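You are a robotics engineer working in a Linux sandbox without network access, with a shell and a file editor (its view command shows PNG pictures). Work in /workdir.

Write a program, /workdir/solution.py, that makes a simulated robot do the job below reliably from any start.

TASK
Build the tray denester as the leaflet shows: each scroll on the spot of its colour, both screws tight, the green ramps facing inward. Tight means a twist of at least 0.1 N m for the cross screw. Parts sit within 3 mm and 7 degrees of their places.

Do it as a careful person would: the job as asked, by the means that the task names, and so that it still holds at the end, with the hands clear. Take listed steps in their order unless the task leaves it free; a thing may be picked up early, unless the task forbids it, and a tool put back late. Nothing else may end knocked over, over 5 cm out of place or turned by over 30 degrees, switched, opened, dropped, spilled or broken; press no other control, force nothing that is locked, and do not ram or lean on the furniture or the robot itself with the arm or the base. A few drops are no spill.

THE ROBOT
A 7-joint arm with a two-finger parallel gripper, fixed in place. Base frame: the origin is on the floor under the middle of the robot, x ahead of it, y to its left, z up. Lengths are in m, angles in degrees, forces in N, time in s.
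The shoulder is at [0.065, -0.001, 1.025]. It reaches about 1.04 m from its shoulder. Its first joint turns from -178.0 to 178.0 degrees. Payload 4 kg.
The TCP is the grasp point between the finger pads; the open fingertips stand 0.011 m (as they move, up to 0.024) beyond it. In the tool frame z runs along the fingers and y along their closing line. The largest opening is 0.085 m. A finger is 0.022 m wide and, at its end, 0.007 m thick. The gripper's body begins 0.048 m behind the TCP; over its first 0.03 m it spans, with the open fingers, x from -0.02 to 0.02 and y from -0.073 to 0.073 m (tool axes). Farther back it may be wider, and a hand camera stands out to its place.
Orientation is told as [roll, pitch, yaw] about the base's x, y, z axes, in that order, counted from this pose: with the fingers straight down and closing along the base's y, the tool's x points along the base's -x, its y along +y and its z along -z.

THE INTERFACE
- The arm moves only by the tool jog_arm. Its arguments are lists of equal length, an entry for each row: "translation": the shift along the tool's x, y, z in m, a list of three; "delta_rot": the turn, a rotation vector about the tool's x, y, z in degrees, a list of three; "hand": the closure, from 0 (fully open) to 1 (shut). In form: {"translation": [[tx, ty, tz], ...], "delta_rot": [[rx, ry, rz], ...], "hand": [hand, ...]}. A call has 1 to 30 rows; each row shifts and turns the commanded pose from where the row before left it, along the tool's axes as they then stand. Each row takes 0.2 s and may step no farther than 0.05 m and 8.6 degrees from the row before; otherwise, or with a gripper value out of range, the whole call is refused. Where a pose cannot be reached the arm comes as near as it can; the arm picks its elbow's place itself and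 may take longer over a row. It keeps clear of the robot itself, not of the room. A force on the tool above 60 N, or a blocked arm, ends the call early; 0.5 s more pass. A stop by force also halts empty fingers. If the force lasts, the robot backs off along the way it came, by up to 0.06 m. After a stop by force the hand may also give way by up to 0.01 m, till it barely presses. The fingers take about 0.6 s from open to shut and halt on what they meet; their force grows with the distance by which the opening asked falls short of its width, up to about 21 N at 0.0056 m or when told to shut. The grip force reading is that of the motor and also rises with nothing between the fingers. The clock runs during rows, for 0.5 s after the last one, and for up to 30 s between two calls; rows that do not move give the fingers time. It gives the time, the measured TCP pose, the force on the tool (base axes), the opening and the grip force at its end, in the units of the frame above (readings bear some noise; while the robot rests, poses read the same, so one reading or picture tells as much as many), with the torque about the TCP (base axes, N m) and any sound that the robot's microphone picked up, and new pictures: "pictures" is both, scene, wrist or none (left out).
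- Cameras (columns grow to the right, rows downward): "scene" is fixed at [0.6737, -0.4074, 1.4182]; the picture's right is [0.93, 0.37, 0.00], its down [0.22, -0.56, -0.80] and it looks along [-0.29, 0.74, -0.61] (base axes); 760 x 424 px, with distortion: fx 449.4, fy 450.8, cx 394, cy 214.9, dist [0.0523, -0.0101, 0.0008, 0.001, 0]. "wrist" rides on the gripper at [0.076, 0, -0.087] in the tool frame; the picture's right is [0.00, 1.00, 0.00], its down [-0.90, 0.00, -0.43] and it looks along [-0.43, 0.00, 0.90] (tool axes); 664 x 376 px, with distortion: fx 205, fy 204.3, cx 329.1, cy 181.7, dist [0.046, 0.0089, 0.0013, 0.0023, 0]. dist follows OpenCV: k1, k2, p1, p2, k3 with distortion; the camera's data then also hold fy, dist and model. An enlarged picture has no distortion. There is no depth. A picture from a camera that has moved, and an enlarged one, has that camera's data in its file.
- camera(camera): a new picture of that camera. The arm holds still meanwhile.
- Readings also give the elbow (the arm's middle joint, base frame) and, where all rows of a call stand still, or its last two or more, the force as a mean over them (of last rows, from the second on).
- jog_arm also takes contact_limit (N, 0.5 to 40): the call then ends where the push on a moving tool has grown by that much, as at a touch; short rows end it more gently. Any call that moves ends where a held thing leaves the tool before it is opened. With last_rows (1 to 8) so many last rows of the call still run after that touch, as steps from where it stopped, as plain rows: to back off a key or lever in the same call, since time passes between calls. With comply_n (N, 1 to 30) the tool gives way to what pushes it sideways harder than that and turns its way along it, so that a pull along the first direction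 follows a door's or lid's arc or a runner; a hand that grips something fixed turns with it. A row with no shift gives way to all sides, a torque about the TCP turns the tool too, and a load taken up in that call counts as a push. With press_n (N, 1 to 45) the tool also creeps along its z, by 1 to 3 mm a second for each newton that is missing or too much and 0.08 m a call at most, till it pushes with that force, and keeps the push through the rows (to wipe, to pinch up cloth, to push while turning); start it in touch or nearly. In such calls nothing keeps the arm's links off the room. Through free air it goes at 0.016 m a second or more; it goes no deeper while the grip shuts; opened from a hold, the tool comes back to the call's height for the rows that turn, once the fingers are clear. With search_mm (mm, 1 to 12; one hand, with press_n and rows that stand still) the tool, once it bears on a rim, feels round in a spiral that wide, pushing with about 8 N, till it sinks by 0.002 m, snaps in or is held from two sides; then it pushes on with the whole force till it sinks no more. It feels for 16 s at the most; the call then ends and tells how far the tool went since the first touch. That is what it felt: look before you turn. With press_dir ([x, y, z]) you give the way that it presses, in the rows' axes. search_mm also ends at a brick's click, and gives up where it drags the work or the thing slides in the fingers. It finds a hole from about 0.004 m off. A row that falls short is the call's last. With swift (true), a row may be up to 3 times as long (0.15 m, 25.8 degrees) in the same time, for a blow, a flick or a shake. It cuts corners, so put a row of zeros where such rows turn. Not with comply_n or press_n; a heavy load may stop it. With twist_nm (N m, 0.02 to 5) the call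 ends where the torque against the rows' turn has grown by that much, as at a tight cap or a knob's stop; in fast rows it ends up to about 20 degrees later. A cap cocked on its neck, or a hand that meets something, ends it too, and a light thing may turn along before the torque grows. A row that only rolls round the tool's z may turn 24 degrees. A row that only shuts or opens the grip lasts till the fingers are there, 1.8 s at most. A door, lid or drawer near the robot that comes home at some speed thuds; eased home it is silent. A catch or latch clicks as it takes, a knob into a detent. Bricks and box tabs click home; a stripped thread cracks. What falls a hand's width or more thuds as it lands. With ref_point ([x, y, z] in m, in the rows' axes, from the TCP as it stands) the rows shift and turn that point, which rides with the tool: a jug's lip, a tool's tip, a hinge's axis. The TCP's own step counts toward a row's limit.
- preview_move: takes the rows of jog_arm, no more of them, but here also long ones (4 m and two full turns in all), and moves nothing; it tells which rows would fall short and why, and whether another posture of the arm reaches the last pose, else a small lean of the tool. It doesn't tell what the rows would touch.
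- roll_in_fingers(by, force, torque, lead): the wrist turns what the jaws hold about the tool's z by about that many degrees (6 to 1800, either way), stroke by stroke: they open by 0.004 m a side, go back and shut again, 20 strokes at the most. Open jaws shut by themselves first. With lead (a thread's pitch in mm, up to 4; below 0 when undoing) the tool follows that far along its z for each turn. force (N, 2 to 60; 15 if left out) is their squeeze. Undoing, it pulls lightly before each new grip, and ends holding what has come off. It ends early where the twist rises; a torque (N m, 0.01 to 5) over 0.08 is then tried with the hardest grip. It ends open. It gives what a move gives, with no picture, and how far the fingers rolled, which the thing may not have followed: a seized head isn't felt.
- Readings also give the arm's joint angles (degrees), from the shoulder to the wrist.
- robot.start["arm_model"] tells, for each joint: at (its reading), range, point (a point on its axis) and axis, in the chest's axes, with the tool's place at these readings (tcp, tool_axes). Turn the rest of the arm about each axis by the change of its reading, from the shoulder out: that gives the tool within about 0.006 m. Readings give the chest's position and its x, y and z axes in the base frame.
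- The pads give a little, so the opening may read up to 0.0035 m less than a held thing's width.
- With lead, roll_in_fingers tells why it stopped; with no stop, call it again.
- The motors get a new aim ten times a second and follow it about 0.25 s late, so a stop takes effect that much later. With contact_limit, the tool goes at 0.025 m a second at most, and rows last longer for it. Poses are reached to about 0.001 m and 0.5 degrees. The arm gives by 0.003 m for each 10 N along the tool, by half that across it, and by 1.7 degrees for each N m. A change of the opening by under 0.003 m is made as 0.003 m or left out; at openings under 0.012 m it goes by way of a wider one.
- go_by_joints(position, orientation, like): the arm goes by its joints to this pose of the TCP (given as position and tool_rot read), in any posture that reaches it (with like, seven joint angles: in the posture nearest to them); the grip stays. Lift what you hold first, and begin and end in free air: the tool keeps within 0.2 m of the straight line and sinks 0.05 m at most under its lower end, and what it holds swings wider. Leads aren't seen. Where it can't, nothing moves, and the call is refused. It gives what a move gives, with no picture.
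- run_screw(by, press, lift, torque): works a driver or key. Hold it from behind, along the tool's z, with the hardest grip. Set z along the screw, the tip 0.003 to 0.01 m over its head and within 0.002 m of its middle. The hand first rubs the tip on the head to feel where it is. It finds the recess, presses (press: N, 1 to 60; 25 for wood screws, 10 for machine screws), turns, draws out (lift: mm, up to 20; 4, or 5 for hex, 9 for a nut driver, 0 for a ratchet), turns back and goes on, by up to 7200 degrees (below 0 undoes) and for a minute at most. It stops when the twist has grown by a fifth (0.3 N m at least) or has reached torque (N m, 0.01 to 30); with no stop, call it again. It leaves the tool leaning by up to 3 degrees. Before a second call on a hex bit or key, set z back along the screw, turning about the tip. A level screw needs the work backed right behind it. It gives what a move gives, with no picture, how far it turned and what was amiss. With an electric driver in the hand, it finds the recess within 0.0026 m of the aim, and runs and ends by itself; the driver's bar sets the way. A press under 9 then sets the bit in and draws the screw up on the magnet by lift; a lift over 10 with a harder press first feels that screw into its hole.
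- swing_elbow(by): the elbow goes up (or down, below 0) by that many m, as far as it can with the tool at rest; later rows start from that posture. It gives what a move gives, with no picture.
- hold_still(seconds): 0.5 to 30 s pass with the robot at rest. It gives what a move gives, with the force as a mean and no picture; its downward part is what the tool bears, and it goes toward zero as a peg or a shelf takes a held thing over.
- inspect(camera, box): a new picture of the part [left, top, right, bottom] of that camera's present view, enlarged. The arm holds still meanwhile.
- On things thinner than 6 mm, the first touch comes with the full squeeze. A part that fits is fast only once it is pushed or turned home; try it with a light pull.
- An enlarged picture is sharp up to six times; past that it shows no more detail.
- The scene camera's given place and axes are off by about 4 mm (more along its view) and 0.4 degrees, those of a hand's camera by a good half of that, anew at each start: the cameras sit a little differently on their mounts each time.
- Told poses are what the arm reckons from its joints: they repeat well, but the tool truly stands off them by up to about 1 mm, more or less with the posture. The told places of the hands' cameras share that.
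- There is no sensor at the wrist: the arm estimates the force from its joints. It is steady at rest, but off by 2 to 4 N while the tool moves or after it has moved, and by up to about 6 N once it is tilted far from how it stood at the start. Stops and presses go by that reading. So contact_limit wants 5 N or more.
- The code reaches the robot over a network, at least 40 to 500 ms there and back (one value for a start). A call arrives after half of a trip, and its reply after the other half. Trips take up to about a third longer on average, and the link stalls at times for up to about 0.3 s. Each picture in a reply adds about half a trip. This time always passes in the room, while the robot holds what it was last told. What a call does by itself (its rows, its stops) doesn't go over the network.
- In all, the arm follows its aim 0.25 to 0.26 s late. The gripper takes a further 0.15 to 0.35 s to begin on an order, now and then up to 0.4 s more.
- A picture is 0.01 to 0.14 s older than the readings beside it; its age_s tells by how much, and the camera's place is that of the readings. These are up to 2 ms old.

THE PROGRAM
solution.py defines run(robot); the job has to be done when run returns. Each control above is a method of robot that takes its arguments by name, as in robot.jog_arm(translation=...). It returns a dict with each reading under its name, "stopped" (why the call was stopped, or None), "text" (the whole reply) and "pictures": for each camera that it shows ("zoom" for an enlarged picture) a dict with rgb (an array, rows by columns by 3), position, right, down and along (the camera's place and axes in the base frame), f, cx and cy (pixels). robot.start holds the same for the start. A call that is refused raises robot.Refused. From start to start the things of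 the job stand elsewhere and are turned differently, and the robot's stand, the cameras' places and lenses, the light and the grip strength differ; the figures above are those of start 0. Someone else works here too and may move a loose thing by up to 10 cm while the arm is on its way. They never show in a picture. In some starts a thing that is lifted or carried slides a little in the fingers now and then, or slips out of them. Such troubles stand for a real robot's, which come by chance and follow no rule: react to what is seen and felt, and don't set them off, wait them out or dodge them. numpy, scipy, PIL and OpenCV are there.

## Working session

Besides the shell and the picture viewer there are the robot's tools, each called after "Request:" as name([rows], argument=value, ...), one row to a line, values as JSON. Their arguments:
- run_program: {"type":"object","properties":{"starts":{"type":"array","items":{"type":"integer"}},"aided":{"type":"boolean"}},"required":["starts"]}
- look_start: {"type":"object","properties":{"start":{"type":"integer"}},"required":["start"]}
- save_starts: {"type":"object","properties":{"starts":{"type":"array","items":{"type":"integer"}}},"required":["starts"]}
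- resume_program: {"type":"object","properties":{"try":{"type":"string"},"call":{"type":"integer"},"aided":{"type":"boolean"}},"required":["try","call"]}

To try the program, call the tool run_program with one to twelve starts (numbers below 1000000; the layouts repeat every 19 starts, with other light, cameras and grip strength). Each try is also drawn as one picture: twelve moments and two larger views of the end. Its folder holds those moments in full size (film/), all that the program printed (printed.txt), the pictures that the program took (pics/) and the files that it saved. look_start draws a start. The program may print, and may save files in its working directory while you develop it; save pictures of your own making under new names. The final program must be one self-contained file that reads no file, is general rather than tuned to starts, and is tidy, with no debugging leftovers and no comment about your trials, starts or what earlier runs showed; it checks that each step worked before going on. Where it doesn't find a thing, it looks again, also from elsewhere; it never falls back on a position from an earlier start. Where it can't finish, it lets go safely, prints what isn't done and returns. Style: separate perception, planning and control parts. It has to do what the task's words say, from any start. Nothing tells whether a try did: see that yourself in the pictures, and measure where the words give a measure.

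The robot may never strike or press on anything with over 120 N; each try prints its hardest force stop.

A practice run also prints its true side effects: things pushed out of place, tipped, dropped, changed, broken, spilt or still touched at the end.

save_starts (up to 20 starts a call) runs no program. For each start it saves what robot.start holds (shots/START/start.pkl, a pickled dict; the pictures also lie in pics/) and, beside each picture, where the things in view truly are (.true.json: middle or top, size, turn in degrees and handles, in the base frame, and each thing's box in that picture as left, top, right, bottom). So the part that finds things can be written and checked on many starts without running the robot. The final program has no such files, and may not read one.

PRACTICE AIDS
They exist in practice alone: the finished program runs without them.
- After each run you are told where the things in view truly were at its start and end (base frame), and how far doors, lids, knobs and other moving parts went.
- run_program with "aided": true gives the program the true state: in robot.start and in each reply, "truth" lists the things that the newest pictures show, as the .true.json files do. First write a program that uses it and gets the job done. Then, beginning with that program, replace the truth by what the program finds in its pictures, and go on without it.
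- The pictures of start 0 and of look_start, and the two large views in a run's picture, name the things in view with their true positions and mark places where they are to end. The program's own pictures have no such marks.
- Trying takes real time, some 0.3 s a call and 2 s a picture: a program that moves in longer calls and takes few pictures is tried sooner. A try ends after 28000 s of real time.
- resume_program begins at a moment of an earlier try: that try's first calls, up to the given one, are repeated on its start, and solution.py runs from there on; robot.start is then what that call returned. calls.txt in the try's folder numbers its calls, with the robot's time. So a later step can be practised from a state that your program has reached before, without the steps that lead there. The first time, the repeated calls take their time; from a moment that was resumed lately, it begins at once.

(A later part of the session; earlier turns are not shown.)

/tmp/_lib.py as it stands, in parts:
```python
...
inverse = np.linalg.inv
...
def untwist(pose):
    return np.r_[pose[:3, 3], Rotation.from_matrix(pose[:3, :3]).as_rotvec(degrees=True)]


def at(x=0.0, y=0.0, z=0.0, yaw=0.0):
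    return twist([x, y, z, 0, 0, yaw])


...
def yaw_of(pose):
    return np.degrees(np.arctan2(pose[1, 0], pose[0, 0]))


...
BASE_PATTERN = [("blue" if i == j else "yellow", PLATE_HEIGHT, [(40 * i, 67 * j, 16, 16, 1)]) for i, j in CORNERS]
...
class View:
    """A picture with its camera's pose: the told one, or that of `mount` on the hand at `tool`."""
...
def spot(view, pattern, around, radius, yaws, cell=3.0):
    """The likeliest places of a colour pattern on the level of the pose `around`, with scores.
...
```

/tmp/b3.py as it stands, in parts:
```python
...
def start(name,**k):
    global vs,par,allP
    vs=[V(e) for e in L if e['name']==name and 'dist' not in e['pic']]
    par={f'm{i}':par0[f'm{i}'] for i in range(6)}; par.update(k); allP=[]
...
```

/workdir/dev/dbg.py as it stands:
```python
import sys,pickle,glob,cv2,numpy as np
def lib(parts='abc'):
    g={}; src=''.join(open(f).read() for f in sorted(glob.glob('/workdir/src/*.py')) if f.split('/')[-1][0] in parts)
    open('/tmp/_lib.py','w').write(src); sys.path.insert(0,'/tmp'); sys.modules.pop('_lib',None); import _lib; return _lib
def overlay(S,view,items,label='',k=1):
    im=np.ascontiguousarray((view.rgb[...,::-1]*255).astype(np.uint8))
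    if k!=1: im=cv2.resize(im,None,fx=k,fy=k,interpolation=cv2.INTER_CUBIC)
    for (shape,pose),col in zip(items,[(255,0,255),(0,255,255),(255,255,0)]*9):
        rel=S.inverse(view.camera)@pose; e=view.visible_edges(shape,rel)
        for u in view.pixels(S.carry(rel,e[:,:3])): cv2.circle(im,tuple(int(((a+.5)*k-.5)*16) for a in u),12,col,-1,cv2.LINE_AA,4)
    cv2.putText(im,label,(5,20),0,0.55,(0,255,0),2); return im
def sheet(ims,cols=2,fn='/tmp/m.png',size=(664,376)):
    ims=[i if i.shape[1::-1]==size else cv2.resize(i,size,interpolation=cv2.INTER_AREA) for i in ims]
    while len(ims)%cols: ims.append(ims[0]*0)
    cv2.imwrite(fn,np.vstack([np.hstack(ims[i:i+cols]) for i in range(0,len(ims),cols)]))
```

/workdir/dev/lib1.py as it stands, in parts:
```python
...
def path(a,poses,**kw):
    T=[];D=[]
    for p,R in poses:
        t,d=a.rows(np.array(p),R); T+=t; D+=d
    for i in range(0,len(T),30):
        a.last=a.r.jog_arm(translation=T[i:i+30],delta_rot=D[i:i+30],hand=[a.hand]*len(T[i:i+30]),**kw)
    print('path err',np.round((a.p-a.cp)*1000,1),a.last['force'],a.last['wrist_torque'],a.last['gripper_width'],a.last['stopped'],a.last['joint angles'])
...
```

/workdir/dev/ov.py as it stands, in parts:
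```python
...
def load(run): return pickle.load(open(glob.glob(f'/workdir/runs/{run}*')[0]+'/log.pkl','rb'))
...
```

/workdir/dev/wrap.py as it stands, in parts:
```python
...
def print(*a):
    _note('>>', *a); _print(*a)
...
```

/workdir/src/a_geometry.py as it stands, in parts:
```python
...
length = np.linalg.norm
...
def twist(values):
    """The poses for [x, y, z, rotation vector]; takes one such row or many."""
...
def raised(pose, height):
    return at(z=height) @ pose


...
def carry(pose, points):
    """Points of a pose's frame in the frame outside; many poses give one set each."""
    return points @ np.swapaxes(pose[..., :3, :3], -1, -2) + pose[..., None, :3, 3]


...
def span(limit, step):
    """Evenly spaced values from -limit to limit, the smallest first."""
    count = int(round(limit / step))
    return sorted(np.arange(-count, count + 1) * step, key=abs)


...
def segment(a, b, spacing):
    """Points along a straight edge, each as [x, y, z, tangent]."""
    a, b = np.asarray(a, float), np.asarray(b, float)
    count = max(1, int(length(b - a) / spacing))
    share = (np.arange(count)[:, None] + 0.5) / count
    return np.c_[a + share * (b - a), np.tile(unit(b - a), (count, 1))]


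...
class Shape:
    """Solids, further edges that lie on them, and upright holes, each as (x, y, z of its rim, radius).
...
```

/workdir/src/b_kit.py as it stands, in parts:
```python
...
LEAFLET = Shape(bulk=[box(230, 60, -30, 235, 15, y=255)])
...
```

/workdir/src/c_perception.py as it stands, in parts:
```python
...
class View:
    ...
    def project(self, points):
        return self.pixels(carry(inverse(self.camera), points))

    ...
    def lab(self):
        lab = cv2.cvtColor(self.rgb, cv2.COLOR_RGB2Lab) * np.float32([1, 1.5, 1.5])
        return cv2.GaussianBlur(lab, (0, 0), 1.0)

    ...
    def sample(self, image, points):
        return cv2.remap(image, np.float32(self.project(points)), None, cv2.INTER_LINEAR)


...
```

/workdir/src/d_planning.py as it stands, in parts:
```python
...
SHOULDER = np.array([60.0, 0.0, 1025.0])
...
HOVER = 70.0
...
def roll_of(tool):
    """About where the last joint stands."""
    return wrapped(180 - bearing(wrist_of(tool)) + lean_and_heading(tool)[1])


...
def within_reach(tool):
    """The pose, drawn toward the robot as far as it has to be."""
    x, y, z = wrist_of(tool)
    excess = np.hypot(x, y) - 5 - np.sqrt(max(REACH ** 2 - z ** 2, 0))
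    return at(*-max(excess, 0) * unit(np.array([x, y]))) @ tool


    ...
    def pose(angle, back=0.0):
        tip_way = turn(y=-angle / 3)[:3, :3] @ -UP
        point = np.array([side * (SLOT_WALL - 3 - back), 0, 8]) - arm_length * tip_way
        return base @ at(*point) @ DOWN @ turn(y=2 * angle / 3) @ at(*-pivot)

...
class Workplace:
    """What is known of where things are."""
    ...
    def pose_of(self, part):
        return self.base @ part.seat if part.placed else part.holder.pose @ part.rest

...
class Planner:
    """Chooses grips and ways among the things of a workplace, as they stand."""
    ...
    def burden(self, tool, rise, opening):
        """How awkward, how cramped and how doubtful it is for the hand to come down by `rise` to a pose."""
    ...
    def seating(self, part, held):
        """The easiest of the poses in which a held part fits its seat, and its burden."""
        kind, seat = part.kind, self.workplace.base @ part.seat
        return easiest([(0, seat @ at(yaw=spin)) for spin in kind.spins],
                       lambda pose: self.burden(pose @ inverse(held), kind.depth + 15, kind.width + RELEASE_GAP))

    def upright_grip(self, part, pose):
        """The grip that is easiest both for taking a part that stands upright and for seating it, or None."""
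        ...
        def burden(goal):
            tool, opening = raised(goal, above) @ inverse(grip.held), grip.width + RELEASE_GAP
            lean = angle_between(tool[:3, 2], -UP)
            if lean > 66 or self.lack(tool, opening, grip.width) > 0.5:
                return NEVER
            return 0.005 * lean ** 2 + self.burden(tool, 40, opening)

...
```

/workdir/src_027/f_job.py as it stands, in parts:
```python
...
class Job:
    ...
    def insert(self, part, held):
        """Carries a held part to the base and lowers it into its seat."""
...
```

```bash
    def follow(self, poses, **options):
        """Goes through poses, a row for each; tells why it stopped, if it did."""
        rows = np.array([untwist(inverse(a) @ b) for a, b in zip([self.aim] + poses, poses)])
        for batch in np.array_split(np.arange(len(rows)), -(-len(rows) // 30)):
            stopped = self.call("jog_arm", poses[batch[-1]], translation=(rows[batch, :3] / 1000).tolist(),
                                delta_rot=rows[batch, 3:].tolist(), hand=[self.closure] * len(batch), **options)
            if stopped:
                return stopped
        return None

    def go(self, poses):
        """Goes through poses in free air."""
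        stopped = self.follow(poses)
        if stopped:
            raise Trouble(f"a move was cut short: {stopped}")

    def move(self, goal, step=20.0):
        self.go(route(self.aim, goal, step))

    def swing(self, goal):
        """A straight move that turns the way round that the last joint can go."""
        self.go(route(self.aim, goal, 30, self.roll))

    def settle(self, goal, step=20.0):
        """A straight move that has to end at its goal, and that notes how far the arm sags there."""
        for _ in range(3):
            self.move(goal, step)
            self.aim[2, 3] = self.pose[2, 3]
            if length(self.pose[:2, 3] - goal[:2, 3]) < 1.2 and abs(self.pose[2, 3] - goal[2, 3]) < 3:
                return
        if length(self.pose[:3, 3] - goal[:3, 3]) > 3:
            raise Trouble("the arm doesn't get there")

    def rise(self, height, step=6.0):
        self.move(within_reach(raised(self.aim, height)), step)

    def feel(self, goal, limit):
        """A slow move straight down that ends at a touch; tells how far above its goal the hand stays."""
        stopped = self.follow(route(self.aim, goal, 3.0), loaded=True, contact_limit=limit)
        short = self.pose[2, 3] - goal[2, 3]
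        self.aim = raised(goal, short if stopped else 0)
        return short

    def lift_elbow(self):
        if abs(self.reading["joint angles"][2]) > 35:
            self.call("swing_elbow", self.aim, by=0.4)

    def open_to(self, width):
        self.closure, self.load = float(np.clip(1 - width / 85, 0, 1)), None
        self.follow([self.aim])

    def close_on(self, width):
        """Shuts the fingers; tells whether they hold something of this width."""
        self.open_to(0)
        if abs(self.opening - width) < 3:
            self.load = self.opening
        return self.load is not None

    def roll_in(self, angle):
        """Turns a held screw in with the fingers, which end open."""
        self.load = None
        self.call("roll_in_fingers", self.aim, by=angle, lead=1)

    def pause(self):
        self.call("hold_still", self.aim, loaded=True, seconds=0.5)

    def twist_felt(self):
        """The twist (N m) with which the work resists a clockwise turn."""
        readings = []
        for _ in range(4):
            self.pause()
            readings.append(self.reading["wrist_torque"][2])
        return np.mean(readings)


E
cat > src/f_job.py <<'E'
# ======================================================================================
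# The job
# ======================================================================================

ATTEMPTS = 10
NUDGES = [at(), at()] + [at(yaw=yaw) @ at(x=far) @ at(yaw=-yaw) for far, yaws in ((1.3, (0, 180, 90, 270)), (2.2, ROUND))
                         for yaw in yaws]
STROKE = 130.0  # the driver turns from this far to one side of the wrist's middle to the other
TIGHT = 0.3     # N m, with room for the arm's rough reading


class Scout:
    """Takes the hand round the bench and finds things."""

    def __init__(self, arm, workplace):
        self.arm, self.eyes, self.workplace = arm, Eyes(arm), workplace

    def travel(self, goal, part=None):
        """Goes to a pose, with the empty hand or with a part."""
        arm = self.arm
        arm.go(Planner(self.workplace).way(arm.aim, goal, arm.roll, arm.opening, part))
        arm.lift_elbow()

    def stand_back(self, pose):
        """Goes to a pose to look from, or to above it if something stands there."""
        planner = Planner(self.workplace)
        self.travel(within_reach(planner.skimming([pose], hand_points(round(self.arm.opening)), BENCH_HEIGHT)[0]))

    def find_base(self):
        """Finds the base and, from three sides of it, how the hand's camera sits."""
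        arm, eyes = self.arm, self.eyes
        for place in self.base_places():
            self.travel(look_pose(place))
            for guess, _ in spot(eyes.wrist(), BASE_PATTERN, at(*place), 250, range(0, 180, 3))[:1]:
                if guess[:3, 1] @ (guess[:3, 3] - SHOULDER) < 0:
                    guess = guess @ at(yaw=180)
                guess, views = raised(guess, PLATE_HEIGHT), []
                for yaw, height in ((0, 85), (0, 200), (-90, 140), (180, 200), (180, 85)):
                    arm.swing(within_reach(guess @ at(z=height, yaw=yaw) @ DOWN @ at(x=-35)))
                    views.append(eyes.wrist(BASE, guess, 12))
                try:
                    base, mount = calibrate(views, guess, eyes.mount)
                    base = raised(base, self.feel_post(base))
                except Trouble as trouble:
                    print(trouble)
                    continue
                self.workplace.base, eyes.mount = refine(views, base, mount, 0.01)
                return
        raise Trouble("the base wasn't found")

    def base_places(self):
        middle = at(*SHOULDER[:2], BENCH_HEIGHT)
        for guess, _ in spot(self.eyes.scene(), BASE_PATTERN, middle, 900, range(0, 180, 4), 5):
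            yield guess[:3, 3]
        for yaw in (45, 0, 90, -45):
            yield (middle @ at(yaw=yaw) @ at(x=550))[:3, 3]

    def feel_post(self, base):
        """How much higher than thought the base is, by a touch on its near post."""
        touch = base @ at(*POST + FINGERTIP * UP, 180) @ DOWN
        self.arm.open_to(0)
        self.arm.move(raised(touch, 30))
        self.arm.settle(raised(touch, 14))
        height = self.arm.feel(raised(touch, -14), 6) - 14
        self.arm.rise(30)
        self.arm.open_to(85)
        if height < -12:
            raise Trouble("the base's post wasn't felt")
        return height

    def pattern_of(self, holder):
        """A holder's colours; those of a board include what still stands on it."""
        return holder.pattern + [(part.kind.colour, part.rest[2, 3] + 25, [(*part.rest[:2, 3], 12, 12, 1)])
                                 for part in self.workplace.parts
                                 if part.holder is holder and holder.shape is BOARD and part.kind.colour and part.at_rest]

    def likely_places(self, holder):
        """Where it was last seen, where the scene camera suggests, and then all along the bench."""
        bench = raised(self.workplace.base, -PLATE_HEIGHT)
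        if holder.pose is not None:
            yield holder.pose[:3, 3]
        for guess, score in spot(self.eyes.scene(), self.pattern_of(holder), bench, 600, range(0, 360, 6), 4):
            if score > 0.4:
                yield guess[:3, 3]
        for y, x in product((30, -110, 170), (330, -330)):
            yield (bench @ at(x, y))[:3, 3]

    def locate(self, holder):
        """Looks where a holder lies now; tells whether that is a new place."""
        for place in self.likely_places(holder):
            for _ in range(3):
                self.stand_back(look_pose(place))
                found = sight(self.eyes.wrist(), holder, self.pattern_of(holder), at(*place), 220)
                if found is None:
                    break
                off, place = length(found[:3, 3] - place), found[:3, 3]
                if off < 70:
                    moved = holder.pose is None or (abs(untwist(inverse(holder.pose) @ found)) > (5, 5, 5, 2, 2, 2)).any()
                    holder.pose = found if moved else holder.pose
                    return moved
        raise Trouble(f"the {holder.name} wasn't found")

    def look_at(self, kind, guess, play):
        """The pose of a part that should be near `guess`, or None if it isn't there."""
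        view = self.eyes.wrist(kind.shape, guess, 12)
        level = guess @ inverse(DRIVER_LYING) if kind is DRIVERS else guess
        search = span(7, 1), span(7, 1), [0], [0], [0], span(4, 2) if play[5] > 1 else [0]
        pose, support = fit(view, kind.shape, guess, play, search, level)
        return pose if support > kind.clarity and has_colour(view, kind, pose) else None

    def look_at_held(self, part, play):
        """Notes how a part sits in the hand; gives the view, in which the part hides what lies behind it."""
        tool, shape = self.arm.pose, part.kind.whole
        guess, pads = tool @ part.held, tool @ at(z=14)
        view = self.eyes.wrist(shape, guess, 18)
        pose, support = fit(view, shape, guess, play, frame=pads)
        if support < 0.8:
            search = span(3, 1.5), [0], span(15, 1.5), [0], span(21, 1.5), [0]
            other, other_support = fit(view, shape, guess, (1, 0.7, 2, 0.7, 3, 0.7), search, pads)
            if other_support > support + 0.15:
                pose, support = other, other_support
        if support > 0.4:
            part.held = inverse(tool) @ pose
        view.screens = [(shape, tool @ part.held)]
        return view

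    def seat_offset(self, view, part):
        """How far a part's seat shows from where it should be."""
        workplace = self.workplace
        if part.kind is SCREWS:
            landmark, expected = BAR, workplace.base @ at(*part.seat[:2, 3], POST[2])
        else:
            landmark, expected = BASE, workplace.base
            view.screens += [(other.kind.shape, workplace.pose_of(other)) for other in workplace.parts if other.placed]
        seen, support = fit(view, landmark, expected, (1, 1, 0.01, 0.01, 0.01, 0.01))
        return (seen[:2, 3] - expected[:2, 3]) * (support > 0.5)

    def look_at_tip(self, tip):
        """A view of the driver's tip over a bar, and the tip's place in the tool's frame."""
        guess = self.arm.pose @ at(*tip) @ DOWN
        view = self.eyes.wrist(BIT, guess, 22)
        search = span(14, 0.5), span(2, 0.5), [0], [0], [0], [0]
        pose, support = fit(view, BIT, guess, (2, 1, 0.01, 0.01, 0.01, 0.01), search)
        return view, (inverse(self.arm.pose) @ pose)[:3, 3] if support > 0.6 else tip

    def survey(self, part, point, shown, radius):
        """Looks at a disc of radius `shown` from three sides for a part whose middle is within `radius` of it.

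        Gives the views and what they suggest, the likeliest first.
        """
        workplace, views = self.workplace, []
        for pose in survey_poses(point):
            self.stand_back(pose)
            views.append(self.eyes.wrist(Shape(marks=[circle(0, 0, 0, shown, 10)]), at(*point), 0))
        relief = workplace.relief(part.holder if part.kind is FRAMES else None)
        niches = [workplace.base @ part.seat, part.holder.pose @ part.rest]
        return views, recognise(views, part.kind, point, radius, relief, niches)

    def search(self, part):
        """The pose of a part that isn't where it belongs: looks round where it was last, then farther off."""
        kind, workplace = part.kind, self.workplace
        self.arm.open_to(85)
        for holder in workplace.holders:
            if holder.shape is BOARD and holder is part.holder or holder.pose is None:
                self.locate(holder)
        radius, size = min(45 * (1 + kind.astray.cell), 140), length(np.ptp(kind.whole.surface, axis=0)) / 2
        doubtful = []
        for point in search_points(part.last_near, radius):
            guesses = [pose for merit, pose in self.survey(part, point, radius, radius)[1] if merit > 0.35]
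            middles = [carry(pose, kind.whole.middle[None])[0] for pose in guesses]
            for k in thinned(middles, 30)[:2] if middles else ():
                views, found = self.survey(part, middles[k], size + 25, 20 + 0.4 * size)
                for merit, pose in found[:1]:
                    if kind in SCROLLS.values() and pose[2, 2] > 0.9:
                        pose = with_spin(views, kind, pose)
                    doubtful.append((merit - 0.1 * sum(length(middles[k] - miss) < 15 for miss in part.misses), pose))
                    if doubtful[-1][0] > 0.55:
                        return pose
        merit, pose = max(doubtful, key=lambda pair: pair[0], default=(0, None))
        if merit < 0.4:
            raise Lost(f"the {kind.name} wasn't found")
        return pose


class Job:
    """Handles the parts and the driver."""

    def __init__(self, robot):
        self.arm, self.workplace = Arm(robot), Workplace()
        self.scout = Scout(self.arm, self.workplace)
        self.loose = [part for part in self.workplace.parts if part.kind is SCREWS]
        self.second_chance = False

    # ---- Taking and setting down

    def grasp(self, part, grip):
        """Comes down on a part from above it, takes it and lifts it off."""
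        arm, pose = self.arm, grip.tool @ grip.held
        part.last_near = carry(pose, part.kind.whole.middle[None])[0]
        self.workplace.failed.append(grip.tool)
        arm.settle(raised(grip.tool, 36))
        if arm.feel(grip.tool, 10) > 3:
            raise Trouble("the fingers met something on their way down")
        if not arm.close_on(grip.width):
            part.misses.append(part.last_near)
            arm.open_to(grip.opening)
            raise Trouble("the fingers didn't close on it")
        self.workplace.failed.pop()
        part.held, part.last_near, self.second_chance = inverse(arm.pose) @ pose, None, True
        arm.rise(32)

    def pick(self, part, pose):
        """Takes a part that stands upright, after a last look at it; tells whether there is a grip for that."""
        kind, planner = part.kind, Planner(self.workplace, part)
        grip = planner.driver_grip(pose @ inverse(part.rest)) if kind is DRIVERS else planner.upright_grip(part, pose)
        if grip is None:
            return False
        self.arm.open_to(grip.opening)
        self.scout.travel(within_reach(raised(grip.tool, HOVER)))
        seen, at_rest = self.scout.look_at(kind, pose, kind.play), part.at_rest
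        if seen is None and at_rest:
            part.last_near = carry(pose, kind.whole.middle[None])[0]
            if self.scout.locate(part.holder):
                part.last_near = None
            raise Trouble("it isn't where it was")
        if at_rest:
            part.rest = inverse(part.holder.pose) @ seen
        if seen is not None:
            grip.tool = seen @ inverse(grip.held)
        self.grasp(part, grip)
        return True

    def lower_into(self, part, place, depth, seat):
        """Carries a held part over a place and feels it in by `depth`; `seat` tells whether that is its seat."""
        arm, scout = self.arm, self.scout
        play = (1.5, 0.7, 0.7, 0.01, 0.01, 0.7) if seat else (0.7, 0.7, 0.7, 0.01, 2, 0.5)
        nudges = NUDGES[:2] + [at(yaw=yaw) for yaw in (7, -7) if part.kind in SCROLLS.values()] + NUDGES[2:]
        scout.travel(raised(place @ inverse(part.held), depth + 15), part)
        for nudge in nudges[:8] if seat else nudges:
            view = scout.look_at_held(part, play)
            goal = at(*scout.seat_offset(view, part) if seat else ()) @ place @ nudge @ inverse(part.held)
            arm.settle(raised(goal, depth + 4))
            if arm.feel(raised(goal, -3), 8) < 5:
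                return
            arm.move(raised(goal, depth + 15), 6)
        self.workplace.failed.append(goal)
        raise Trouble("it doesn't go in")

    def set_down(self, part, place):
        """Carries a held part over a place and lowers it till it rests there."""
        goal = place @ inverse(part.held)
        self.scout.travel(within_reach(raised(goal, 35)), part)
        self.arm.feel(raised(goal, -6), 6)

    def release(self, part):
        """Opens the hand and lifts it off; till it is seen, the part is only known to be near."""
        part.last_near, part.held = carry(self.arm.pose @ part.held, part.kind.whole.middle[None])[0], None
        self.arm.open_to((self.arm.load or part.kind.width) + RELEASE_GAP)
        self.arm.rise(55, 10)

    def put_back(self, part):
        """Takes a held part back to its holder."""
        kind, above = part.kind, LEFT_TO_FALL * part.kind.astray.hole
        grip = Grip(None, part.held, self.arm.load, None)
        home, _ = Planner(self.workplace).setting(kind, grip, self.workplace.homes(part), above)
        if home is None:
            raise Trouble("it can't go back to its holder as it is held")
        if kind.astray.hole:
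            self.lower_into(part, raised(home, above), kind.astray.hole - above, False)
        else:
            self.set_down(part, home)
        self.release(part)
        part.rest = inverse(part.holder.pose) @ home
        if kind not in SCROLLS.values():
            part.last_near = None

    def retrieve(self, part, pose):
        """Takes a stray part back to its holder, or else moves it to where it can be taken better."""
        arm, planner = self.arm, Planner(self.workplace, part)
        part.last_near = carry(pose, part.kind.whole.middle[None])[0]
        grip, laid = planner.retrieval(part, pose)
        if grip is None:
            self.drag(part, planner.dragging(part, pose))
            return
        arm.open_to(grip.opening)
        self.scout.travel(within_reach(raised(grip.tool, 45)))
        self.grasp(part, grip)
        if laid is None:
            self.put_back(part)
        else:
            self.set_down(part, laid)
            self.release(part)

    def drag(self, part, poses):
        """Draws a part into the open under the shut fingertips."""
        if poses is None:
            part.misses.append(part.last_near)
            raise Trouble("the fingers can't get at it")
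        arm, (start, end) = self.arm, poses
        self.workplace.failed.append(start)
        arm.open_to(0)
        self.scout.travel(within_reach(raised(start, 30)))
        height = arm.feel(raised(start, -5), 6) - 5
        arm.follow(route(arm.aim, raised(end, height), 3), loaded=True, contact_limit=15)
        arm.rise(40)

    def recover(self, part):
        """Gets the hand clear after a trouble. What is well held is kept once; all else is lowered and let go."""
        arm = self.arm
        arm.pause()
        if arm.load and self.second_chance:
            self.second_chance = False
        elif part.held is not None:
            arm.load = None
            part.last_near = carry(arm.pose @ part.held, part.kind.whole.middle[None])[0]
            if arm.closure == 1 and arm.opening > 2.5:
                arm.feel(raised(arm.aim, BENCH_HEIGHT + FINGERTIP - arm.aim[2, 3]), 6)
                arm.open_to(arm.opening + APPROACH_GAP)
            part.held = None
        arm.rise(40)

    def persist(self, part, step):
        """Repeats a step with a part till the step tells that it is done."""
        troubled = False
        for _ in range(ATTEMPTS):
            try:
                if troubled:
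                    self.recover(part)
                troubled = False
                if step(part):
                    return
            except Trouble as trouble:
                print(f"The {part.kind.name}: {trouble}.")
                troubled = True
        self.second_chance = False
        self.recover(part)
        raise Lost(f"the {part.kind.name} gave too much trouble")

    # ---- The parts

    def sits(self, part, pose):
        """Whether a part at this pose is in its seat."""
        off = inverse(self.workplace.base @ part.seat) @ pose
        turned = min(abs(wrapped(yaw_of(off) - spin)) for spin in part.kind.spins)
        return (length(off[:2, 3]) < 3 and -7 < off[2, 3] < 3 and angle_between(off[:3, 2], UP) < 6
                and (part.kind.astray.round or turned < 6))

    def fit_part(self, part):
        """One go at bringing a part to its seat; tells whether it is seen there."""
        kind, workplace, scout = part.kind, self.workplace, self.scout
        if part.held is not None:
            self.put_back(part)
            return False
        if part.at_rest:
            self.arm.open_to(kind.width + APPROACH_GAP)
            scout.locate(part.holder)
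            pose = workplace.pose_of(part)
        else:
            pose = scout.search(part)
        if not self.sits(part, pose):
            if not self.pick(part, pose):
                self.retrieve(part, pose)
                return False
            seat, _ = Planner(workplace).seating(part, part.held)
            if seat is None:
                raise Trouble("its seat is out of reach as it is held")
            self.lower_into(part, seat, kind.depth, True)
            if kind is SCREWS:
                self.arm.roll_in(1620)
                seat = raised(seat, -3)
            self.release(part)
            pose = scout.look_at(kind, seat, np.maximum(kind.play, (0, 0, 2, 0, 0, 0)))
        if pose is None or not self.sits(part, pose):
            raise Trouble("it doesn't show in its seat")
        part.placed, part.last_near = True, None
        return True

    # ---- The driver

    def swing_driver(self, driver, slant):
        """Swings the driver between the pads to a slant."""
        arm, held = self.arm, driver.held
        above, beside, *swing = pivot_poses(self.workplace.base, held, slant)
        if abs(slant_of(held)) > 30:
            self.scout.travel(above, driver)
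        else:
            arm.swing(above)
        arm.settle(beside, 10)
        arm.move(swing[0], 5)
        arm.follow(swing[1:])
        pivot = carry(held, np.array([[0, 0, DRIVER_GRIP]]))[0]
        driver.held = turned_about(pivot, (0, slant_of(held) - slant, 0), held)
        arm.rise(62, 15)

    def gauge(self, driver, screw):
        """Touches the bar beside a screw to note where the driver's tip is; gives the screw's foot on the bar."""
        arm, base, tip = self.arm, self.workplace.base, driver.held[:3, 3]
        frame = driving_frame(carry(base, np.array([[18, screw.seat[1, 3], BAR_TOP]]))[0], yaw_of(base), tip)
        arm.swing(driving_pose(frame, tip, 14))
        _, tip = self.scout.look_at_tip(tip)
        arm.settle(driving_pose(frame, tip, 12))
        tip = tip + (arm.feel(driving_pose(frame, tip, -10), 6) - 10) * UP
        view, driver.held[:3, 3] = self.scout.look_at_tip(tip)
        seat = raised(base @ screw.seat, -3.5)
        head, support = fit(view, SCREW, seat, (1, 1, 0.01, 0.01, 0.01, 0.01),
                            (span(3, 0.5), span(3, 0.5), [0], [0], [0], [0]))
        arm.rise(14)
        return np.r_[(head if support > 0.6 else seat)[:2, 3], frame[2, 3]]

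    def drive(self, foot, tip):
        """One stroke of the driver; tells whether the screw is tight after it."""
        arm = self.arm
        frame = driving_frame(foot, bearing(foot - SHOULDER) - 180, tip)
        arm.swing(driving_pose(frame, tip, 12, STROKE))
        arm.settle(driving_pose(frame, tip, 12, STROKE))
        pressing = arm.feel(driving_pose(frame, tip, -4, STROKE), 6) - 9
        arm.follow([driving_pose(frame, tip, pressing, STROKE)], loaded=True)
        stopped = arm.follow([driving_pose(frame, tip, pressing - (STROKE - yaw) / 360, yaw)
                              for yaw in np.linspace(STROKE, -STROKE, 31)[1:]], loaded=True, twist_nm=0.3)
        tight = False
        if stopped:
            yaw = yaw_of(inverse(frame) @ arm.pose @ DOWN)
            for more in (0, 6, 12, 18, 24, 30):
                arm.follow([driving_pose(frame, tip, pressing - 0.7, yaw - more)], loaded=True)
                tight = arm.twist_felt() > TIGHT and more > 0
                if tight:
                    break
            arm.follow([driving_pose(frame, tip, pressing, yaw - more + 4)], loaded=True)
        arm.move(raised(arm.aim, 12 - pressing), 3)
        return tight

    def tighten(self, driver, screw):
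        for _ in range(4):
            foot = self.gauge(driver, screw)
            if any(self.drive(foot, driver.held[:3, 3]) for _ in range(3)):
                self.loose.remove(screw)
                return

    def lies_home(self, driver, pose):
        home = self.workplace.pose_of(driver)
        ends = np.array([[0, 0, 0], [0, 0, 200]])
        return length(carry(pose, ends) - carry(home, ends), axis=1).max() < 25

    def use_driver(self, driver):
        """One go at tightening the screws and laying the driver back; tells whether all that is done."""
        workplace, scout = self.workplace, self.scout
        if driver.last_near is not None:
            pose = scout.search(driver)
            if not self.lies_home(driver, pose):
                self.retrieve(driver, pose)
                driver.last_near = workplace.pose_of(driver)[:3, 3] if not self.loose else driver.last_near
                return False
            driver.last_near = None
            if not self.loose:
                return True
        if driver.held is None:
            self.arm.open_to(DRIVER_WIDTH + APPROACH_GAP)
            scout.locate(driver.holder)
            if not self.pick(driver, workplace.pose_of(driver)):
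                raise Lost("the driver is out of reach")
            self.lying_slant = slant_of(driver.held)
        if self.loose and abs(slant_of(driver.held)) > 30:
            self.swing_driver(driver, 0)
        for screw in list(self.loose):
            self.tighten(driver, screw)
        if abs(slant_of(driver.held)) < 30:
            self.swing_driver(driver, self.lying_slant)
        self.set_down(driver, workplace.pose_of(driver))
        self.release(driver)
        if scout.look_at(DRIVERS, workplace.pose_of(driver), DRIVERS.play) is None:
            return False
        driver.last_near = None
        return not self.loose

    def build(self):
        parts = self.workplace.parts
        self.arm.lift_elbow()
        self.scout.find_base()
        for part in parts:
            if part.kind is GUIDES and self.loose:
                self.persist(self.workplace.driver, self.use_driver)
            self.persist(part, self.fit_part)
        self.scout.stand_back(look_pose(self.workplace.base[:3, 3]))


def run(robot):
    job = Job(robot)
    try:
        job.build()
    except (Trouble, Lost) as trouble:
        missing = [part.kind.name for part in job.workplace.parts if not part.placed]
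        print(f"Not finished: {trouble}. Not in place: {', '.join(missing) or 'nothing'}. "
              f"Screws not tight: {len(job.loose)}.")


E
python - <<'E'
p='/workdir/src/a_geometry.py'; s=open(p).read()
s=s.replace('''    """A step didn't work out."""
''','''    """A step didn't work out; it may be tried again."""


class Lost(Exception):
    """The job can't be finished."""
''')
open(p,'w').write(s)
p='/workdir/src/b_kit.py'; s=open(p).read()
s=s.replace('''    placed: bool = False

''','''    placed: bool = False
    misses: list = field(default_factory=list)  # points at which it seemed to lie but couldn't be had

''')
open(p,'w').write(s)
p='/workdir/src/d_planning.py'; s=open(p).read()
s=s.replace('''def easiest(''','''def search_points(point, radius):
    """A point, and points round it that are far enough from the robot, for views of this radius."""
    point = np.r_[point[:2], BENCH_HEIGHT + 30]
    ring = [point + 1.6 * radius * at(yaw=bearing(point - SHOULDER) + yaw)[:3, 0] for yaw in (0, 60, -60, 120, -120, 180)]
    return [point] + [other for other in ring if length((other - SHOULDER)[:2]) > 300]


def easiest(''')
open(p,'w').write(s)
E
sed -i 's/Eyes.__init__ = _e/Eyes.__init__ = _e/; s/j\.base is not None: _note(.base., np.round(untwist(j.base), 3)/j.workplace.base is not None: _note("base", np.round(untwist(j.workplace.base), 3)/; s/untwist(j.eyes.mount)/untwist(j.scout.eyes.mount)/; s/for p in j.parts)/for p in j.workplace.parts)/' dev/wrap.py; dev/build.sh; python -c "import solution"
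```

```text
2063 solution.py
```

```bash
cd /workdir; python - <<'E'
import json
for s in (0,8):
    d=json.load(open(f'shots/{s}/pics/000_scene.true.json'))
    for t in d['things']: 
        if 'scroll' not in t['name'] and 'rod' not in t['name']: print(s,t['name'],t['centre'],t['size'],t['yaw'])
    print({k:v for k,v in d.items() if k!='things'})
E
for r in runs/02[78]_start*; do echo $r $(tail -1 $r/log.txt | cut -c1-70); done; ls /tmp/*.py | head -50
```

```text
0 bearing bar [0.547, 0.17, 0.772] [0.106, 0.022, 0.01] -51.0
0 end guide [0.66, 0.141, 0.795] [0.024, 0.04, 0.066] -51.0
0 bearing bar [0.634, 0.063, 0.772] [0.106, 0.022, 0.01] -51.0
0 end guide [0.704, 0.087, 0.795] [0.024, 0.04, 0.066] -51.0
0 top frame [0.32, 0.682, 0.757] [0.188, 0.132, 0.01] -53.0
0 cross screw [0.581, 0.238, 0.771] [0.011, 0.011, 0.02] -51.0
0 cross screw [0.616, 0.196, 0.771] [0.011, 0.011, 0.02] -51.0
0 parts board [0.202, 0.561, 0.75] [0.26, 0.14, 0.02] -45.0
{'time_s': 0.0}
8 bearing bar [0.632, 0.069, 0.772] [0.106, 0.022, 0.01] -39.0
8 end guide [0.749, 0.064, 0.795] [0.024, 0.04, 0.066] -39.0
8 bearing bar [0.739, -0.018, 0.772] [0.106, 0.022, 0.01] -39.0
8 end guide [0.804, 0.02, 0.795] [0.024, 0.04, 0.066] -39.0
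8 top frame [0.377, 0.627, 0.757] [0.188, 0.132, 0.01] -35.0
8 cross screw [0.653, 0.143, 0.771] [0.011, 0.011, 0.02] -39.0
8 cross screw [0.695, 0.108, 0.771] [0.011, 0.011, 0.02] -39.0
8 parts board [0.708, 0.053, 0.758] [0.26, 0.14, 0.037] -39.0
{'time_s': 0.0}
runs/027_start11 base [527.054, 399.587, 769.901, 0.001, 0.0, -44.905] mount [73.955, -
runs/027_start3 base [420.682, 293.465, 770.401, 0.0, -0.001, -44.829] mount [72.266,
runs/027_start4 base [420.279, 364.046, 769.799, -0.0, 0.001, -45.355] mount [75.189,
runs/027_start5 base [491.827, 293.465, 770.0, 0.0, -0.001, -45.1] mount [74.052, -1.2
runs/027_start6 base [421.707, 434.421, 770.101, 0.001, -0.001, -44.711] mount [75.386
runs/027_start8 base [563.213, 364.464, 770.801, 0.001, -0.001, -45.094] mount [75.4,
runs/028_start1 base [655.241, 59.643, 770.3, 0.0, -0.0, -90.177] mount [74.385, 2.248
runs/028_start5 base [491.701, 293.375, 770.0, -0.0, -0.001, -45.09] mount [73.862, -1
runs/028_start6 base [421.768, 434.4, 770.102, 0.001, -0.001, -44.696] mount [75.042,
/tmp/_lib.py
/tmp/a1.py
/tmp/a2.py
/tmp/a3.py
/tmp/a4.py
/tmp/a5.py
/tmp/a6.py
/tmp/b1.py
/tmp/b2.py
/tmp/b3.py
/tmp/b4.py
/tmp/c1.py
/tmp/dim.py
/tmp/dim2.py
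/tmp/h1.py
/tmp/h2.py
/tmp/h3.py
/tmp/mont.py
/tmp/sp.py
/tmp/t1.py
/tmp/t2.py
/tmp/t3.py
/tmp/t4.py
/tmp/tr.py
/tmp/x1.py
/tmp/x2.py
```

```bash
cd /workdir; cat > dev/layouts.py <<'E'
import sys,json,pickle,os,glob; sys.path.insert(0,'/workdir/dev')
from dbg import lib
S=lib('abcd')
from _lib import *
def make():
    out={}
    for s in range(19):
        st=pickle.load(open(f'/workdir/shots/{s}/start.pkl','rb')); v=View(st['pictures']['scene'])
        T=[t for f in glob.glob(f'/workdir/shots/{s}/pics/*.true.json') for t in json.load(open(f))['things']]
        b=spot(v,BASE_PATTERN,at(60,0,740),900,range(0,180,2),4)[0][0]
        if b[:3,1]@(b[:3,3]-SHOULDER)<0: b=b@at(yaw=180)
        b=at(*b[:2,3],770,round(yaw_of(b)/45)*45)
        def P(t): 
            y=t['yaw']; y=yaw_of(b)+(y-yaw_of(b)+90)%180-90
            return at(t['centre'][0]*1000,t['centre'][1]*1000,740,y)
        H={}
        for t in T:
            if t['name']=='parts board': H['L' if t['size'][2]<0.03 else 'R']=P(t)
            if t['name']=='top frame': H['F']=P(t)
            if 'driver' in t['name']: H['D']=P(t)
        for key,name,y in(('R','bearing bar',35),('R','end guide',-35),('L','guide rod',-35),('L','scroll',35)):
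            c={tuple(t['centre']):t for t in T if name in t['name']}
            if key not in H and len(c)==(2 if key=='R' else 4):
                p=P(list(c.values())[0]); p[:2,3]=np.mean(list(c),0)[:2]*1000; H[key]=p@at(x=-60*(name=='end guide'),y=y)
        print(s,untwist(b).round()[[0,1,5]],{k:untwist(inverse(b)@p).round()[[0,1,5]].tolist() for k,p in sorted(H.items())})
        for k,d in(('L',at(-300,-48,-30)),('R',at(300,-48,-30)),('F',at(-290,130,-30)),('D',at(300,100,-30))): H.setdefault(k,b@d)
        out[s]=(b,H)
    pickle.dump(out,open('/workdir/dev/layouts.pkl','wb'))
def place(s):
    b,H=pickle.load(open('/workdir/dev/layouts.pkl','rb'))[s]; w=Workplace(); w.base=b
    for h,k in zip(w.holders,'LRFD'): h.pose=H[k]
    w.driver.seat=inverse(b)@w.pose_of(w.driver)
    return w
if __name__=='__main__': make()
E
python dev/layouts.py
```

```text
0 [492. 424. -45.] {'F': [-304.0, 61.0, -8.0], 'L': [-302.0, -108.0, 0.0], 'R': [291.0, -113.0, -6.0]}
1 [660.  56. -90.] {'F': [-315.0, 93.0, -15.0], 'L': [-349.0, -133.0, 4.0], 'R': [347.0, -99.0, 3.0]}
2 [464. 400. -45.] {'F': [-264.0, 56.0, -5.0], 'L': [-345.0, -139.0, 1.0], 'R': [286.0, -138.0, 1.0]}
3 [424. 284. -45.] {'F': [-322.0, 98.0, 28.0], 'L': [-296.0, -114.0, -8.0], 'R': [287.0, -104.0, -11.0]}
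4 [420. 360. -45.] {'F': [-257.0, 68.0, 1.0], 'L': [-310.0, -94.0, 0.0], 'R': [301.0, -104.0, -12.0]}
5 [484. 288. -45.] {'F': [-244.0, 57.0, 4.0], 'L': [-338.0, -115.0, -2.0], 'R': [316.0, -103.0, -7.0]}
6 [424. 428. -45.] {'F': [-325.0, 61.0, 28.0], 'L': [-302.0, -131.0, 1.0], 'R': [278.0, -98.0, -5.0]}
7 [460. 336. -45.] {'F': [-311.0, 83.0, 18.0], 'L': [-274.0, -120.0, 1.0], 'R': [346.0, -102.0, -5.0]}
8 [556. 368. -45.] {'F': [-310.0, 57.0, 10.0], 'L': [-272.0, -125.0, 5.0], 'R': [330.0, -115.0, 6.0]}
9 [452. 320. -45.] {'F': [-302.0, 153.0, -31.0], 'L': [-288.0, -103.0, -8.0], 'R': [324.0, -119.0, 2.0]}
10 [460. 324. -45.] {'F': [-317.0, 67.0, -23.0], 'L': [-345.0, -134.0, 1.0], 'R': [344.0, -103.0, -7.0]}
11 [524. 412. -45.] {'F': [-242.0, 185.0, 31.0], 'L': [-301.0, -126.0, -7.0], 'R': [329.0, -104.0, -4.0]}
12 [420. 444. -45.] {'F': [-258.0, 112.0, -1.0], 'L': [-298.0, -113.0, 0.0], 'R': [350.0, -93.0, 3.0]}
13 [492. 368. -45.] {'F': [-266.0, 100.0, 1.0], 'L': [-294.0, -107.0, 1.0], 'R': [301.0, -128.0, -5.0]}
14 [432. 416. -45.] {'D': [252.0, -1.0, -1.0], 'F': [-325.0, 79.0, 7.0], 'L': [-338.0, -118.0, 4.0], 'R': [320.0, -123.0, 0.0]}
15 [500. 432. -45.] {'F': [-307.0, 78.0, 2.0], 'L': [-353.0, -115.0, 9.0], 'R': [292.0, -99.0, -8.0]}
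16 [456. 464. -45.] {'F': [-298.0, 122.0, 17.0], 'L': [-303.0, -103.0, 6.0], 'R': [320.0, -110.0, -4.0]}
17 [488. 364. -45.] {'F': [-277.0, 148.0, 30.0], 'L': [-333.0, -104.0, 1.0], 'R': [325.0, -123.0, -4.0]}
18 [484. 432. -45.] {'F': [-315.0, 104.0, -11.0], 'L': [-317.0, -107.0, -6.0], 'R': [334.0, -96.0, 12.0]}
```

```bash
cd /workdir; cat > dev/plan_test.py <<'E'
import sys,time; sys.path.insert(0,'/workdir/dev')
from layouts import *
for s in map(int,sys.argv[1:]):
    w=place(s); out=[]; t=time.time()
    for p in w.parts:
        pl=Planner(w,p); pose=w.pose_of(p); g=pl.upright_grip(p,pose)
        if g is None: out.append(p.kind.name[:5]+' NONE'); p.placed=True; continue
        lack=min(length((pose@h-g.tool)[:3]) for h,_ in p.kind.grips)
        c=pl.burden(g.tool,HOVER,g.opening); p.held=g.held; pl=Planner(w); seat,c2=pl.seating(p,g.held)
        st=within_reach(raised(g.tool,32)); goal=raised(seat@inverse(g.held),p.kind.depth+15)
        way=pl.way(st,goal,roll_of(st),p.kind.width,p)
        low=np.array([carry(q@g.held,p.kind.whole.surface)[:,2].min()-740 for q in way])
        out.append('%s l%.0f c%.0f/%.0f z%.0f/%.0f'%(p.kind.name.split()[-1][:3],lack,c,c2,np.median(low),low.max()) if 1 else '')
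        p.held=None; p.placed=True
    print(s,'%.0fs'%(time.time()-t),' | '.join(out),flush=True)
E
(python dev/plan_test.py 0 1 3 5 8 > /tmp/p1.txt &  sleep 3; python dev/plan_test.py 9 11 16 17 18 > /tmp/p2.txt; wait); cat /tmp/p1.txt /tmp/p2.txt
```

```text
0 2s scr l0 c3/6 z70/78 | scr l0 c3/4 z74/101 | scr l0 c3/6 z78/90 | scr l0 c3/4 z78/111 | bar l0 c2/3 z81/95 | bar l0 c13/3 z80/96 | scr l0 c0/0 z90/93 | scr l0 c1/0 z78/93 | gui l0 c3/3 z60/61 | gui l0 c4/3 z58/60 | rod l0 c1/0 z70/75 | rod l0 c1/0 z59/70 | rod l0 c1/0 z70/99 | rod l0 c1/0 z57/70 | fra l0 c2/3 z186/191
1 2s scr l0 c3/4 z70/78 | scr l0 c3/4 z70/78 | scr l0 c3/4 z66/80 | scr l0 c2/3 z78/90 | bar l0 c2/3 z80/95 | bar l0 c13/3 z90/105 | scr l0 c1/0 z77/93 | scr l0 c1/0 z77/93 | gui l0 c4/3 z59/60 | gui l0 c2/3 z58/60 | rod l0 c1/0 z70/99 | rod l0 c1/0 z58/70 | rod l0 c1/0 z70/99 | rod l0 c1/0 z57/70 | fra l0 c2/3 z169/186
3 2s scr l0 c9/9 z71/90 | scr l0 c6/5 z88/119 | scr l0 c3/12 z86/119 | scr l0 c2/7 z101/150 | bar l0 c3/3 z93/95 | bar l0 c14/3 z80/96 | scr l0 c1/0 z90/93 | scr l0 c1/0 z78/93 | gui l0 c4/3 z60/61 | gui l0 c2/2 z58/60 | rod l0 c1/0 z70/93 | rod l0 c1/0 z59/70 | rod l0 c1/1 z70/99 | rod l0 c1/0 z58/70 | fra l0 c3/2 z186/191
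5 2s scr l0 c6/1 z70/78 | scr l0 c4/7 z70/101 | scr l0 c3/13 z78/101 | scr l0 c2/8 z78/111 | bar l0 c2/2 z86/95 | bar l0 c13/3 z80/96 | scr l0 c0/0 z78/93 | scr l0 c0/0 z77/93 | gui l0 c2/3 z59/60 | gui l0 c1/2 z58/60 | rod l0 c1/1 z68/75 | rod l0 c1/0 z58/70 | rod l0 c1/1 z70/99 | rod l0 c1/0 z57/70 | fra l0 c2/2 z186/191
8 2s scr l0 c6/3 z70/80 | scr l0 c3/6 z78/101 | scr l0 c3/11 z78/80 | scr l0 c3/7 z78/101 | bar l0 c1/2 z80/95 | bar l0 c13/3 z80/96 | scr l0 c0/0 z77/93 | scr l0 c0/0 z77/93 | gui l0 c1/3 z59/60 | gui l0 c1/3 z58/60 | rod l0 c0/0 z70/93 | rod l0 c0/0 z59/70 | rod l0 c1/1 z70/99 | rod l0 c1/0 z58/70 | fra l0 c2/2 z186/191
9 2s scr l0 c6/9 z71/90 | scr l0 c4/4 z88/119 | scr l0 c2/10 z90/126 | scr l0 c2/5 z101/150 | bar l0 c1/3 z80/95 | bar l0 c13/3 z80/96 | scr l0 c0/0 z77/93 | scr l0 c0/0 z77/93 | gui l0 c1/3 z59/60 | gui l0 c1/2 z58/60 | rod l0 c1/0 z70/93 | rod l0 c1/0 z60/70 | rod l0 c1/0 z70/99 | rod l0 c1/0 z58/70 | fra l0 c1/3 z191/280
11 2s scr l0 c3/7 z71/90 | scr l0 c3/4 z81/119 | scr l0 c3/8 z90/126 | scr l0 c2/4 z101/150 | bar l0 c2/3 z81/95 | bar l0 c13/3 z80/96 | scr l0 c1/0 z77/93 | scr l0 c1/0 z77/93 | gui l0 c4/3 z59/60 | gui l0 c4/3 z58/60 | rod l0 c1/0 z70/99 | rod l0 c1/0 z59/70 | rod l0 c1/0 z70/99 | rod l0 c1/0 z57/70 | fra l0 c11/0 z186/280
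16 2s scr l0 c3/4 z70/78 | scr l0 c3/4 z74/78 | scr l0 c3/4 z62/80 | scr l0 c3/3 z68/78 | bar l0 c2/3 z79/95 | bar l0 c13/3 z70/96 | scr l0 c0/0 z78/93 | scr l0 c1/0 z77/93 | gui l0 c3/3 z60/61 | gui l0 c4/3 z58/60 | rod l0 c1/0 z93/113 | rod l0 c1/0 z59/70 | rod l0 c1/0 z70/99 | rod l0 c1/0 z57/70 | fra l0 c12/2 z185/280
17 2s scr l0 c3/8 z70/78 | scr l0 c3/4 z70/90 | scr l0 c3/9 z78/80 | scr l0 c3/4 z78/90 | bar l0 c2/3 z80/95 | bar l0 c13/3 z80/96 | scr l0 c1/0 z77/93 | scr l0 c0/0 z77/93 | gui l0 c2/3 z59/60 | gui l0 c1/2 z58/60 | rod l0 c1/0 z81/99 | rod l0 c1/0 z59/70 | rod l0 c1/0 z70/99 | rod l0 c1/0 z57/70 | fra l0 c2/3 z191/280
18 2s scr l0 c3/5 z68/80 | scr l0 c3/4 z74/111 | scr l0 c2/6 z80/111 | scr l0 c2/4 z90/140 | bar l0 c1/3 z80/95 | bar l0 c13/3 z90/105 | scr l0 c0/0 z77/93 | scr l0 c0/0 z77/93 | gui l0 c1/2 z59/61 | gui l0 c1/3 z58/60 | rod l0 c1/0 z70/93 | rod l0 c1/0 z59/70 | rod l0 c1/0 z70/99 | rod l0 c1/0 z57/70 | fra l0 c2/3 z184/286
```

```bash
cd /workdir; cat > /tmp/lf.py <<'E'
import sys; sys.path.insert(0,'/workdir/dev')
from layouts import *
from dbg import *
ims=[]
for s in (11,17,9,1):
    w=place(s); st=pickle.load(open(f'/workdir/shots/{s}/start.pkl','rb')); v=View(st['pictures']['scene'])
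    ims.append(overlay(S,v,[(Shape(marks=[LEAFLET.matter[0].lines]),w.base)],str(s)))
sheet(ims,2,size=(640,357))
E
python /tmp/lf.py
```

```text
(no output)
```

View /tmp/m.png

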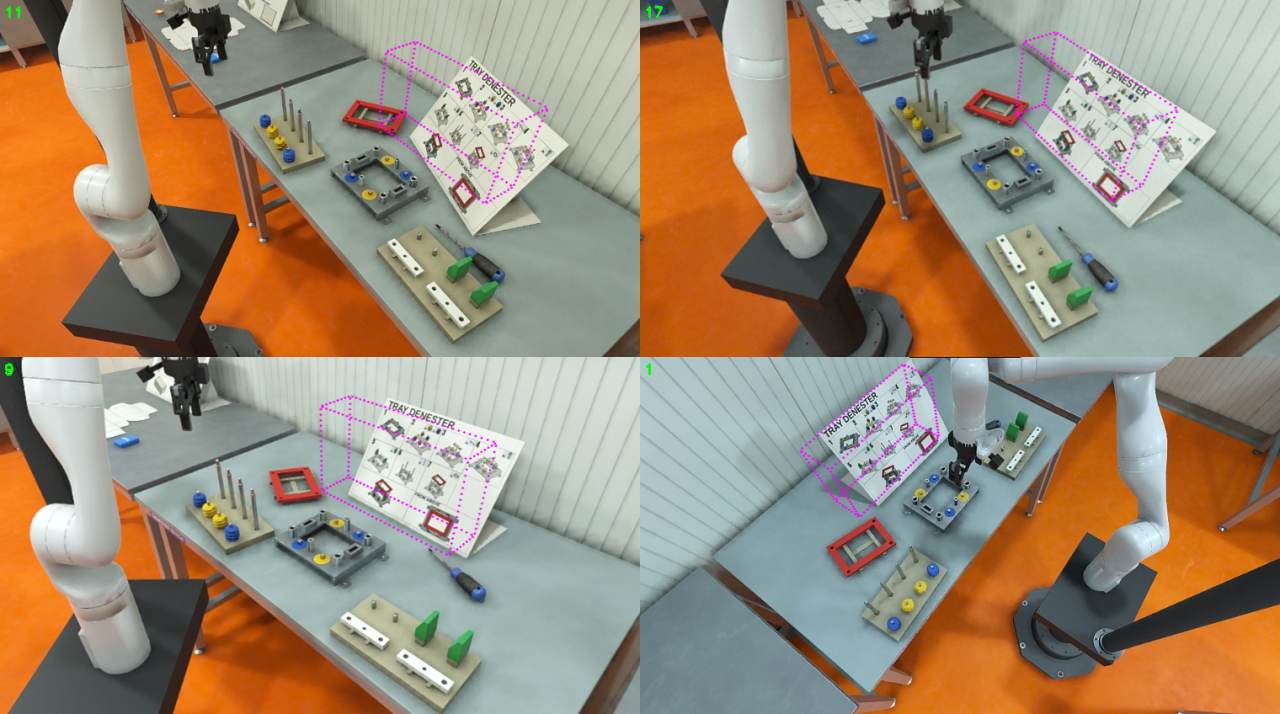

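```bash
cd /workdir; cat > /tmp/lf2.py <<'E'
import sys; sys.path.insert(0,'/workdir/dev')
from layouts import *
P={11:[(410,138),(472,235),(473,57),(568,146)],17:[(397,131),(492,226),(449,47),(576,131)],9:[(349,140),(473,199),(389,41),(524,84)],1:[(231,151),(308,83),(179,79),(270,3)]}
for s,px in P.items():
    w=place(s); st=pickle.load(open(f'/workdir/shots/{s}/start.pkl','rb')); v=View(st['pictures']['scene']); px=np.array(px)*v.size/(640,357)
    def pts(q):
        x,y,yaw,wd,dy,h=q; return carry(w.base@at(x,y,-30,yaw),np.array([(-wd/2,0,0),(wd/2,0,0),(-wd/2,dy,h),(wd/2,dy,h)]))
    r=least_squares(lambda q:(v.project(pts(q))-px).ravel(),[100,190,0,380,120,260]); print(s,r.x.round(),np.abs(r.fun).max().round(1))
E
python /tmp/lf2.py
```

```text
11 [ 88. 156. -22. 426. 154. 263.] 0.7
17 [102. 193.  -2. 437. 141. 262.] 0.4
9 [ 66. 231.   1. 409. 149. 260.] 2.1
1 [ 31. 170.  -2. 411. 120. 281.] 3.0
```

```bash
cd /workdir; cat > /tmp/lf3.py <<'E'
import sys; sys.path.insert(0,'/workdir/dev')
from layouts import *
from dbg import *
C=[(-210,0,0),(210,0,0),(210,145,260),(-210,145,260)]
SH=Shape(marks=[segment(C[k-1],C[k],4 if k==1 else 8) for k in range(4)])
ims=[]
for s in range(19):
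    w=place(s); st=pickle.load(open(f'/workdir/shots/{s}/start.pkl','rb')); v=View(st['pictures']['scene'])
    g=w.base@at(70,200,-30); tr=g@twist(list(product(span(120,8),span(80,8),[0],[0],[0],span(36,3))))
    u=np.linspace(-200,200,30); L=v.lab[...,0]
    def P(u,t): return np.stack(np.broadcast_arrays(u,145*np.array(t),260*np.array(t)),-1)
    t=np.linspace(0.05,0.95,12)
    sc=0
    for a,b in((P(u,0.02),P(u,0.)+(0,-10,0)),(P(-203,t),P(-220,t)),(P(203,t),P(220,t))):
        sc=sc+np.clip(v.sample(L,carry(tr,a))-v.sample(L,carry(tr,b)),-10,15).sum(1)
    p=tr[sc.argmax()]; print(s,untwist(inverse(w.base)@p).round()[[0,1,5]],end='; ')
    ims.append(overlay(S,v,[(SH,p)],str(s)))
sheet(ims,5,size=(304,170))
E
python /tmp/lf3.py
```

```text
0 [-42. 168.   3.]; 1 [ 54. 168.   0.]; 2 [-50. 200.  -6.]; 3 [ 86. 120.  -3.]; 4 [ 38. 224.  15.]; 5 [ 38. 168.   0.]; 6 [  6. 224.  -6.]; 7 [ 70. 216.  15.]; 8 [ -2. 192.  -9.]; 9 [ 54. 224.  -3.]; 10 [-18. 208.   6.]; 11 [ 86. 152. -21.]; 12 [118. 176.   3.]; 13 [-50. 264.  12.]; 14 [ 30. 176.  -6.]; 15 [ 86. 144. -12.]; 16 [ 54. 176. -12.]; 17 [110. 176.   0.]; 18 [102. 176.  -9.]; 
```

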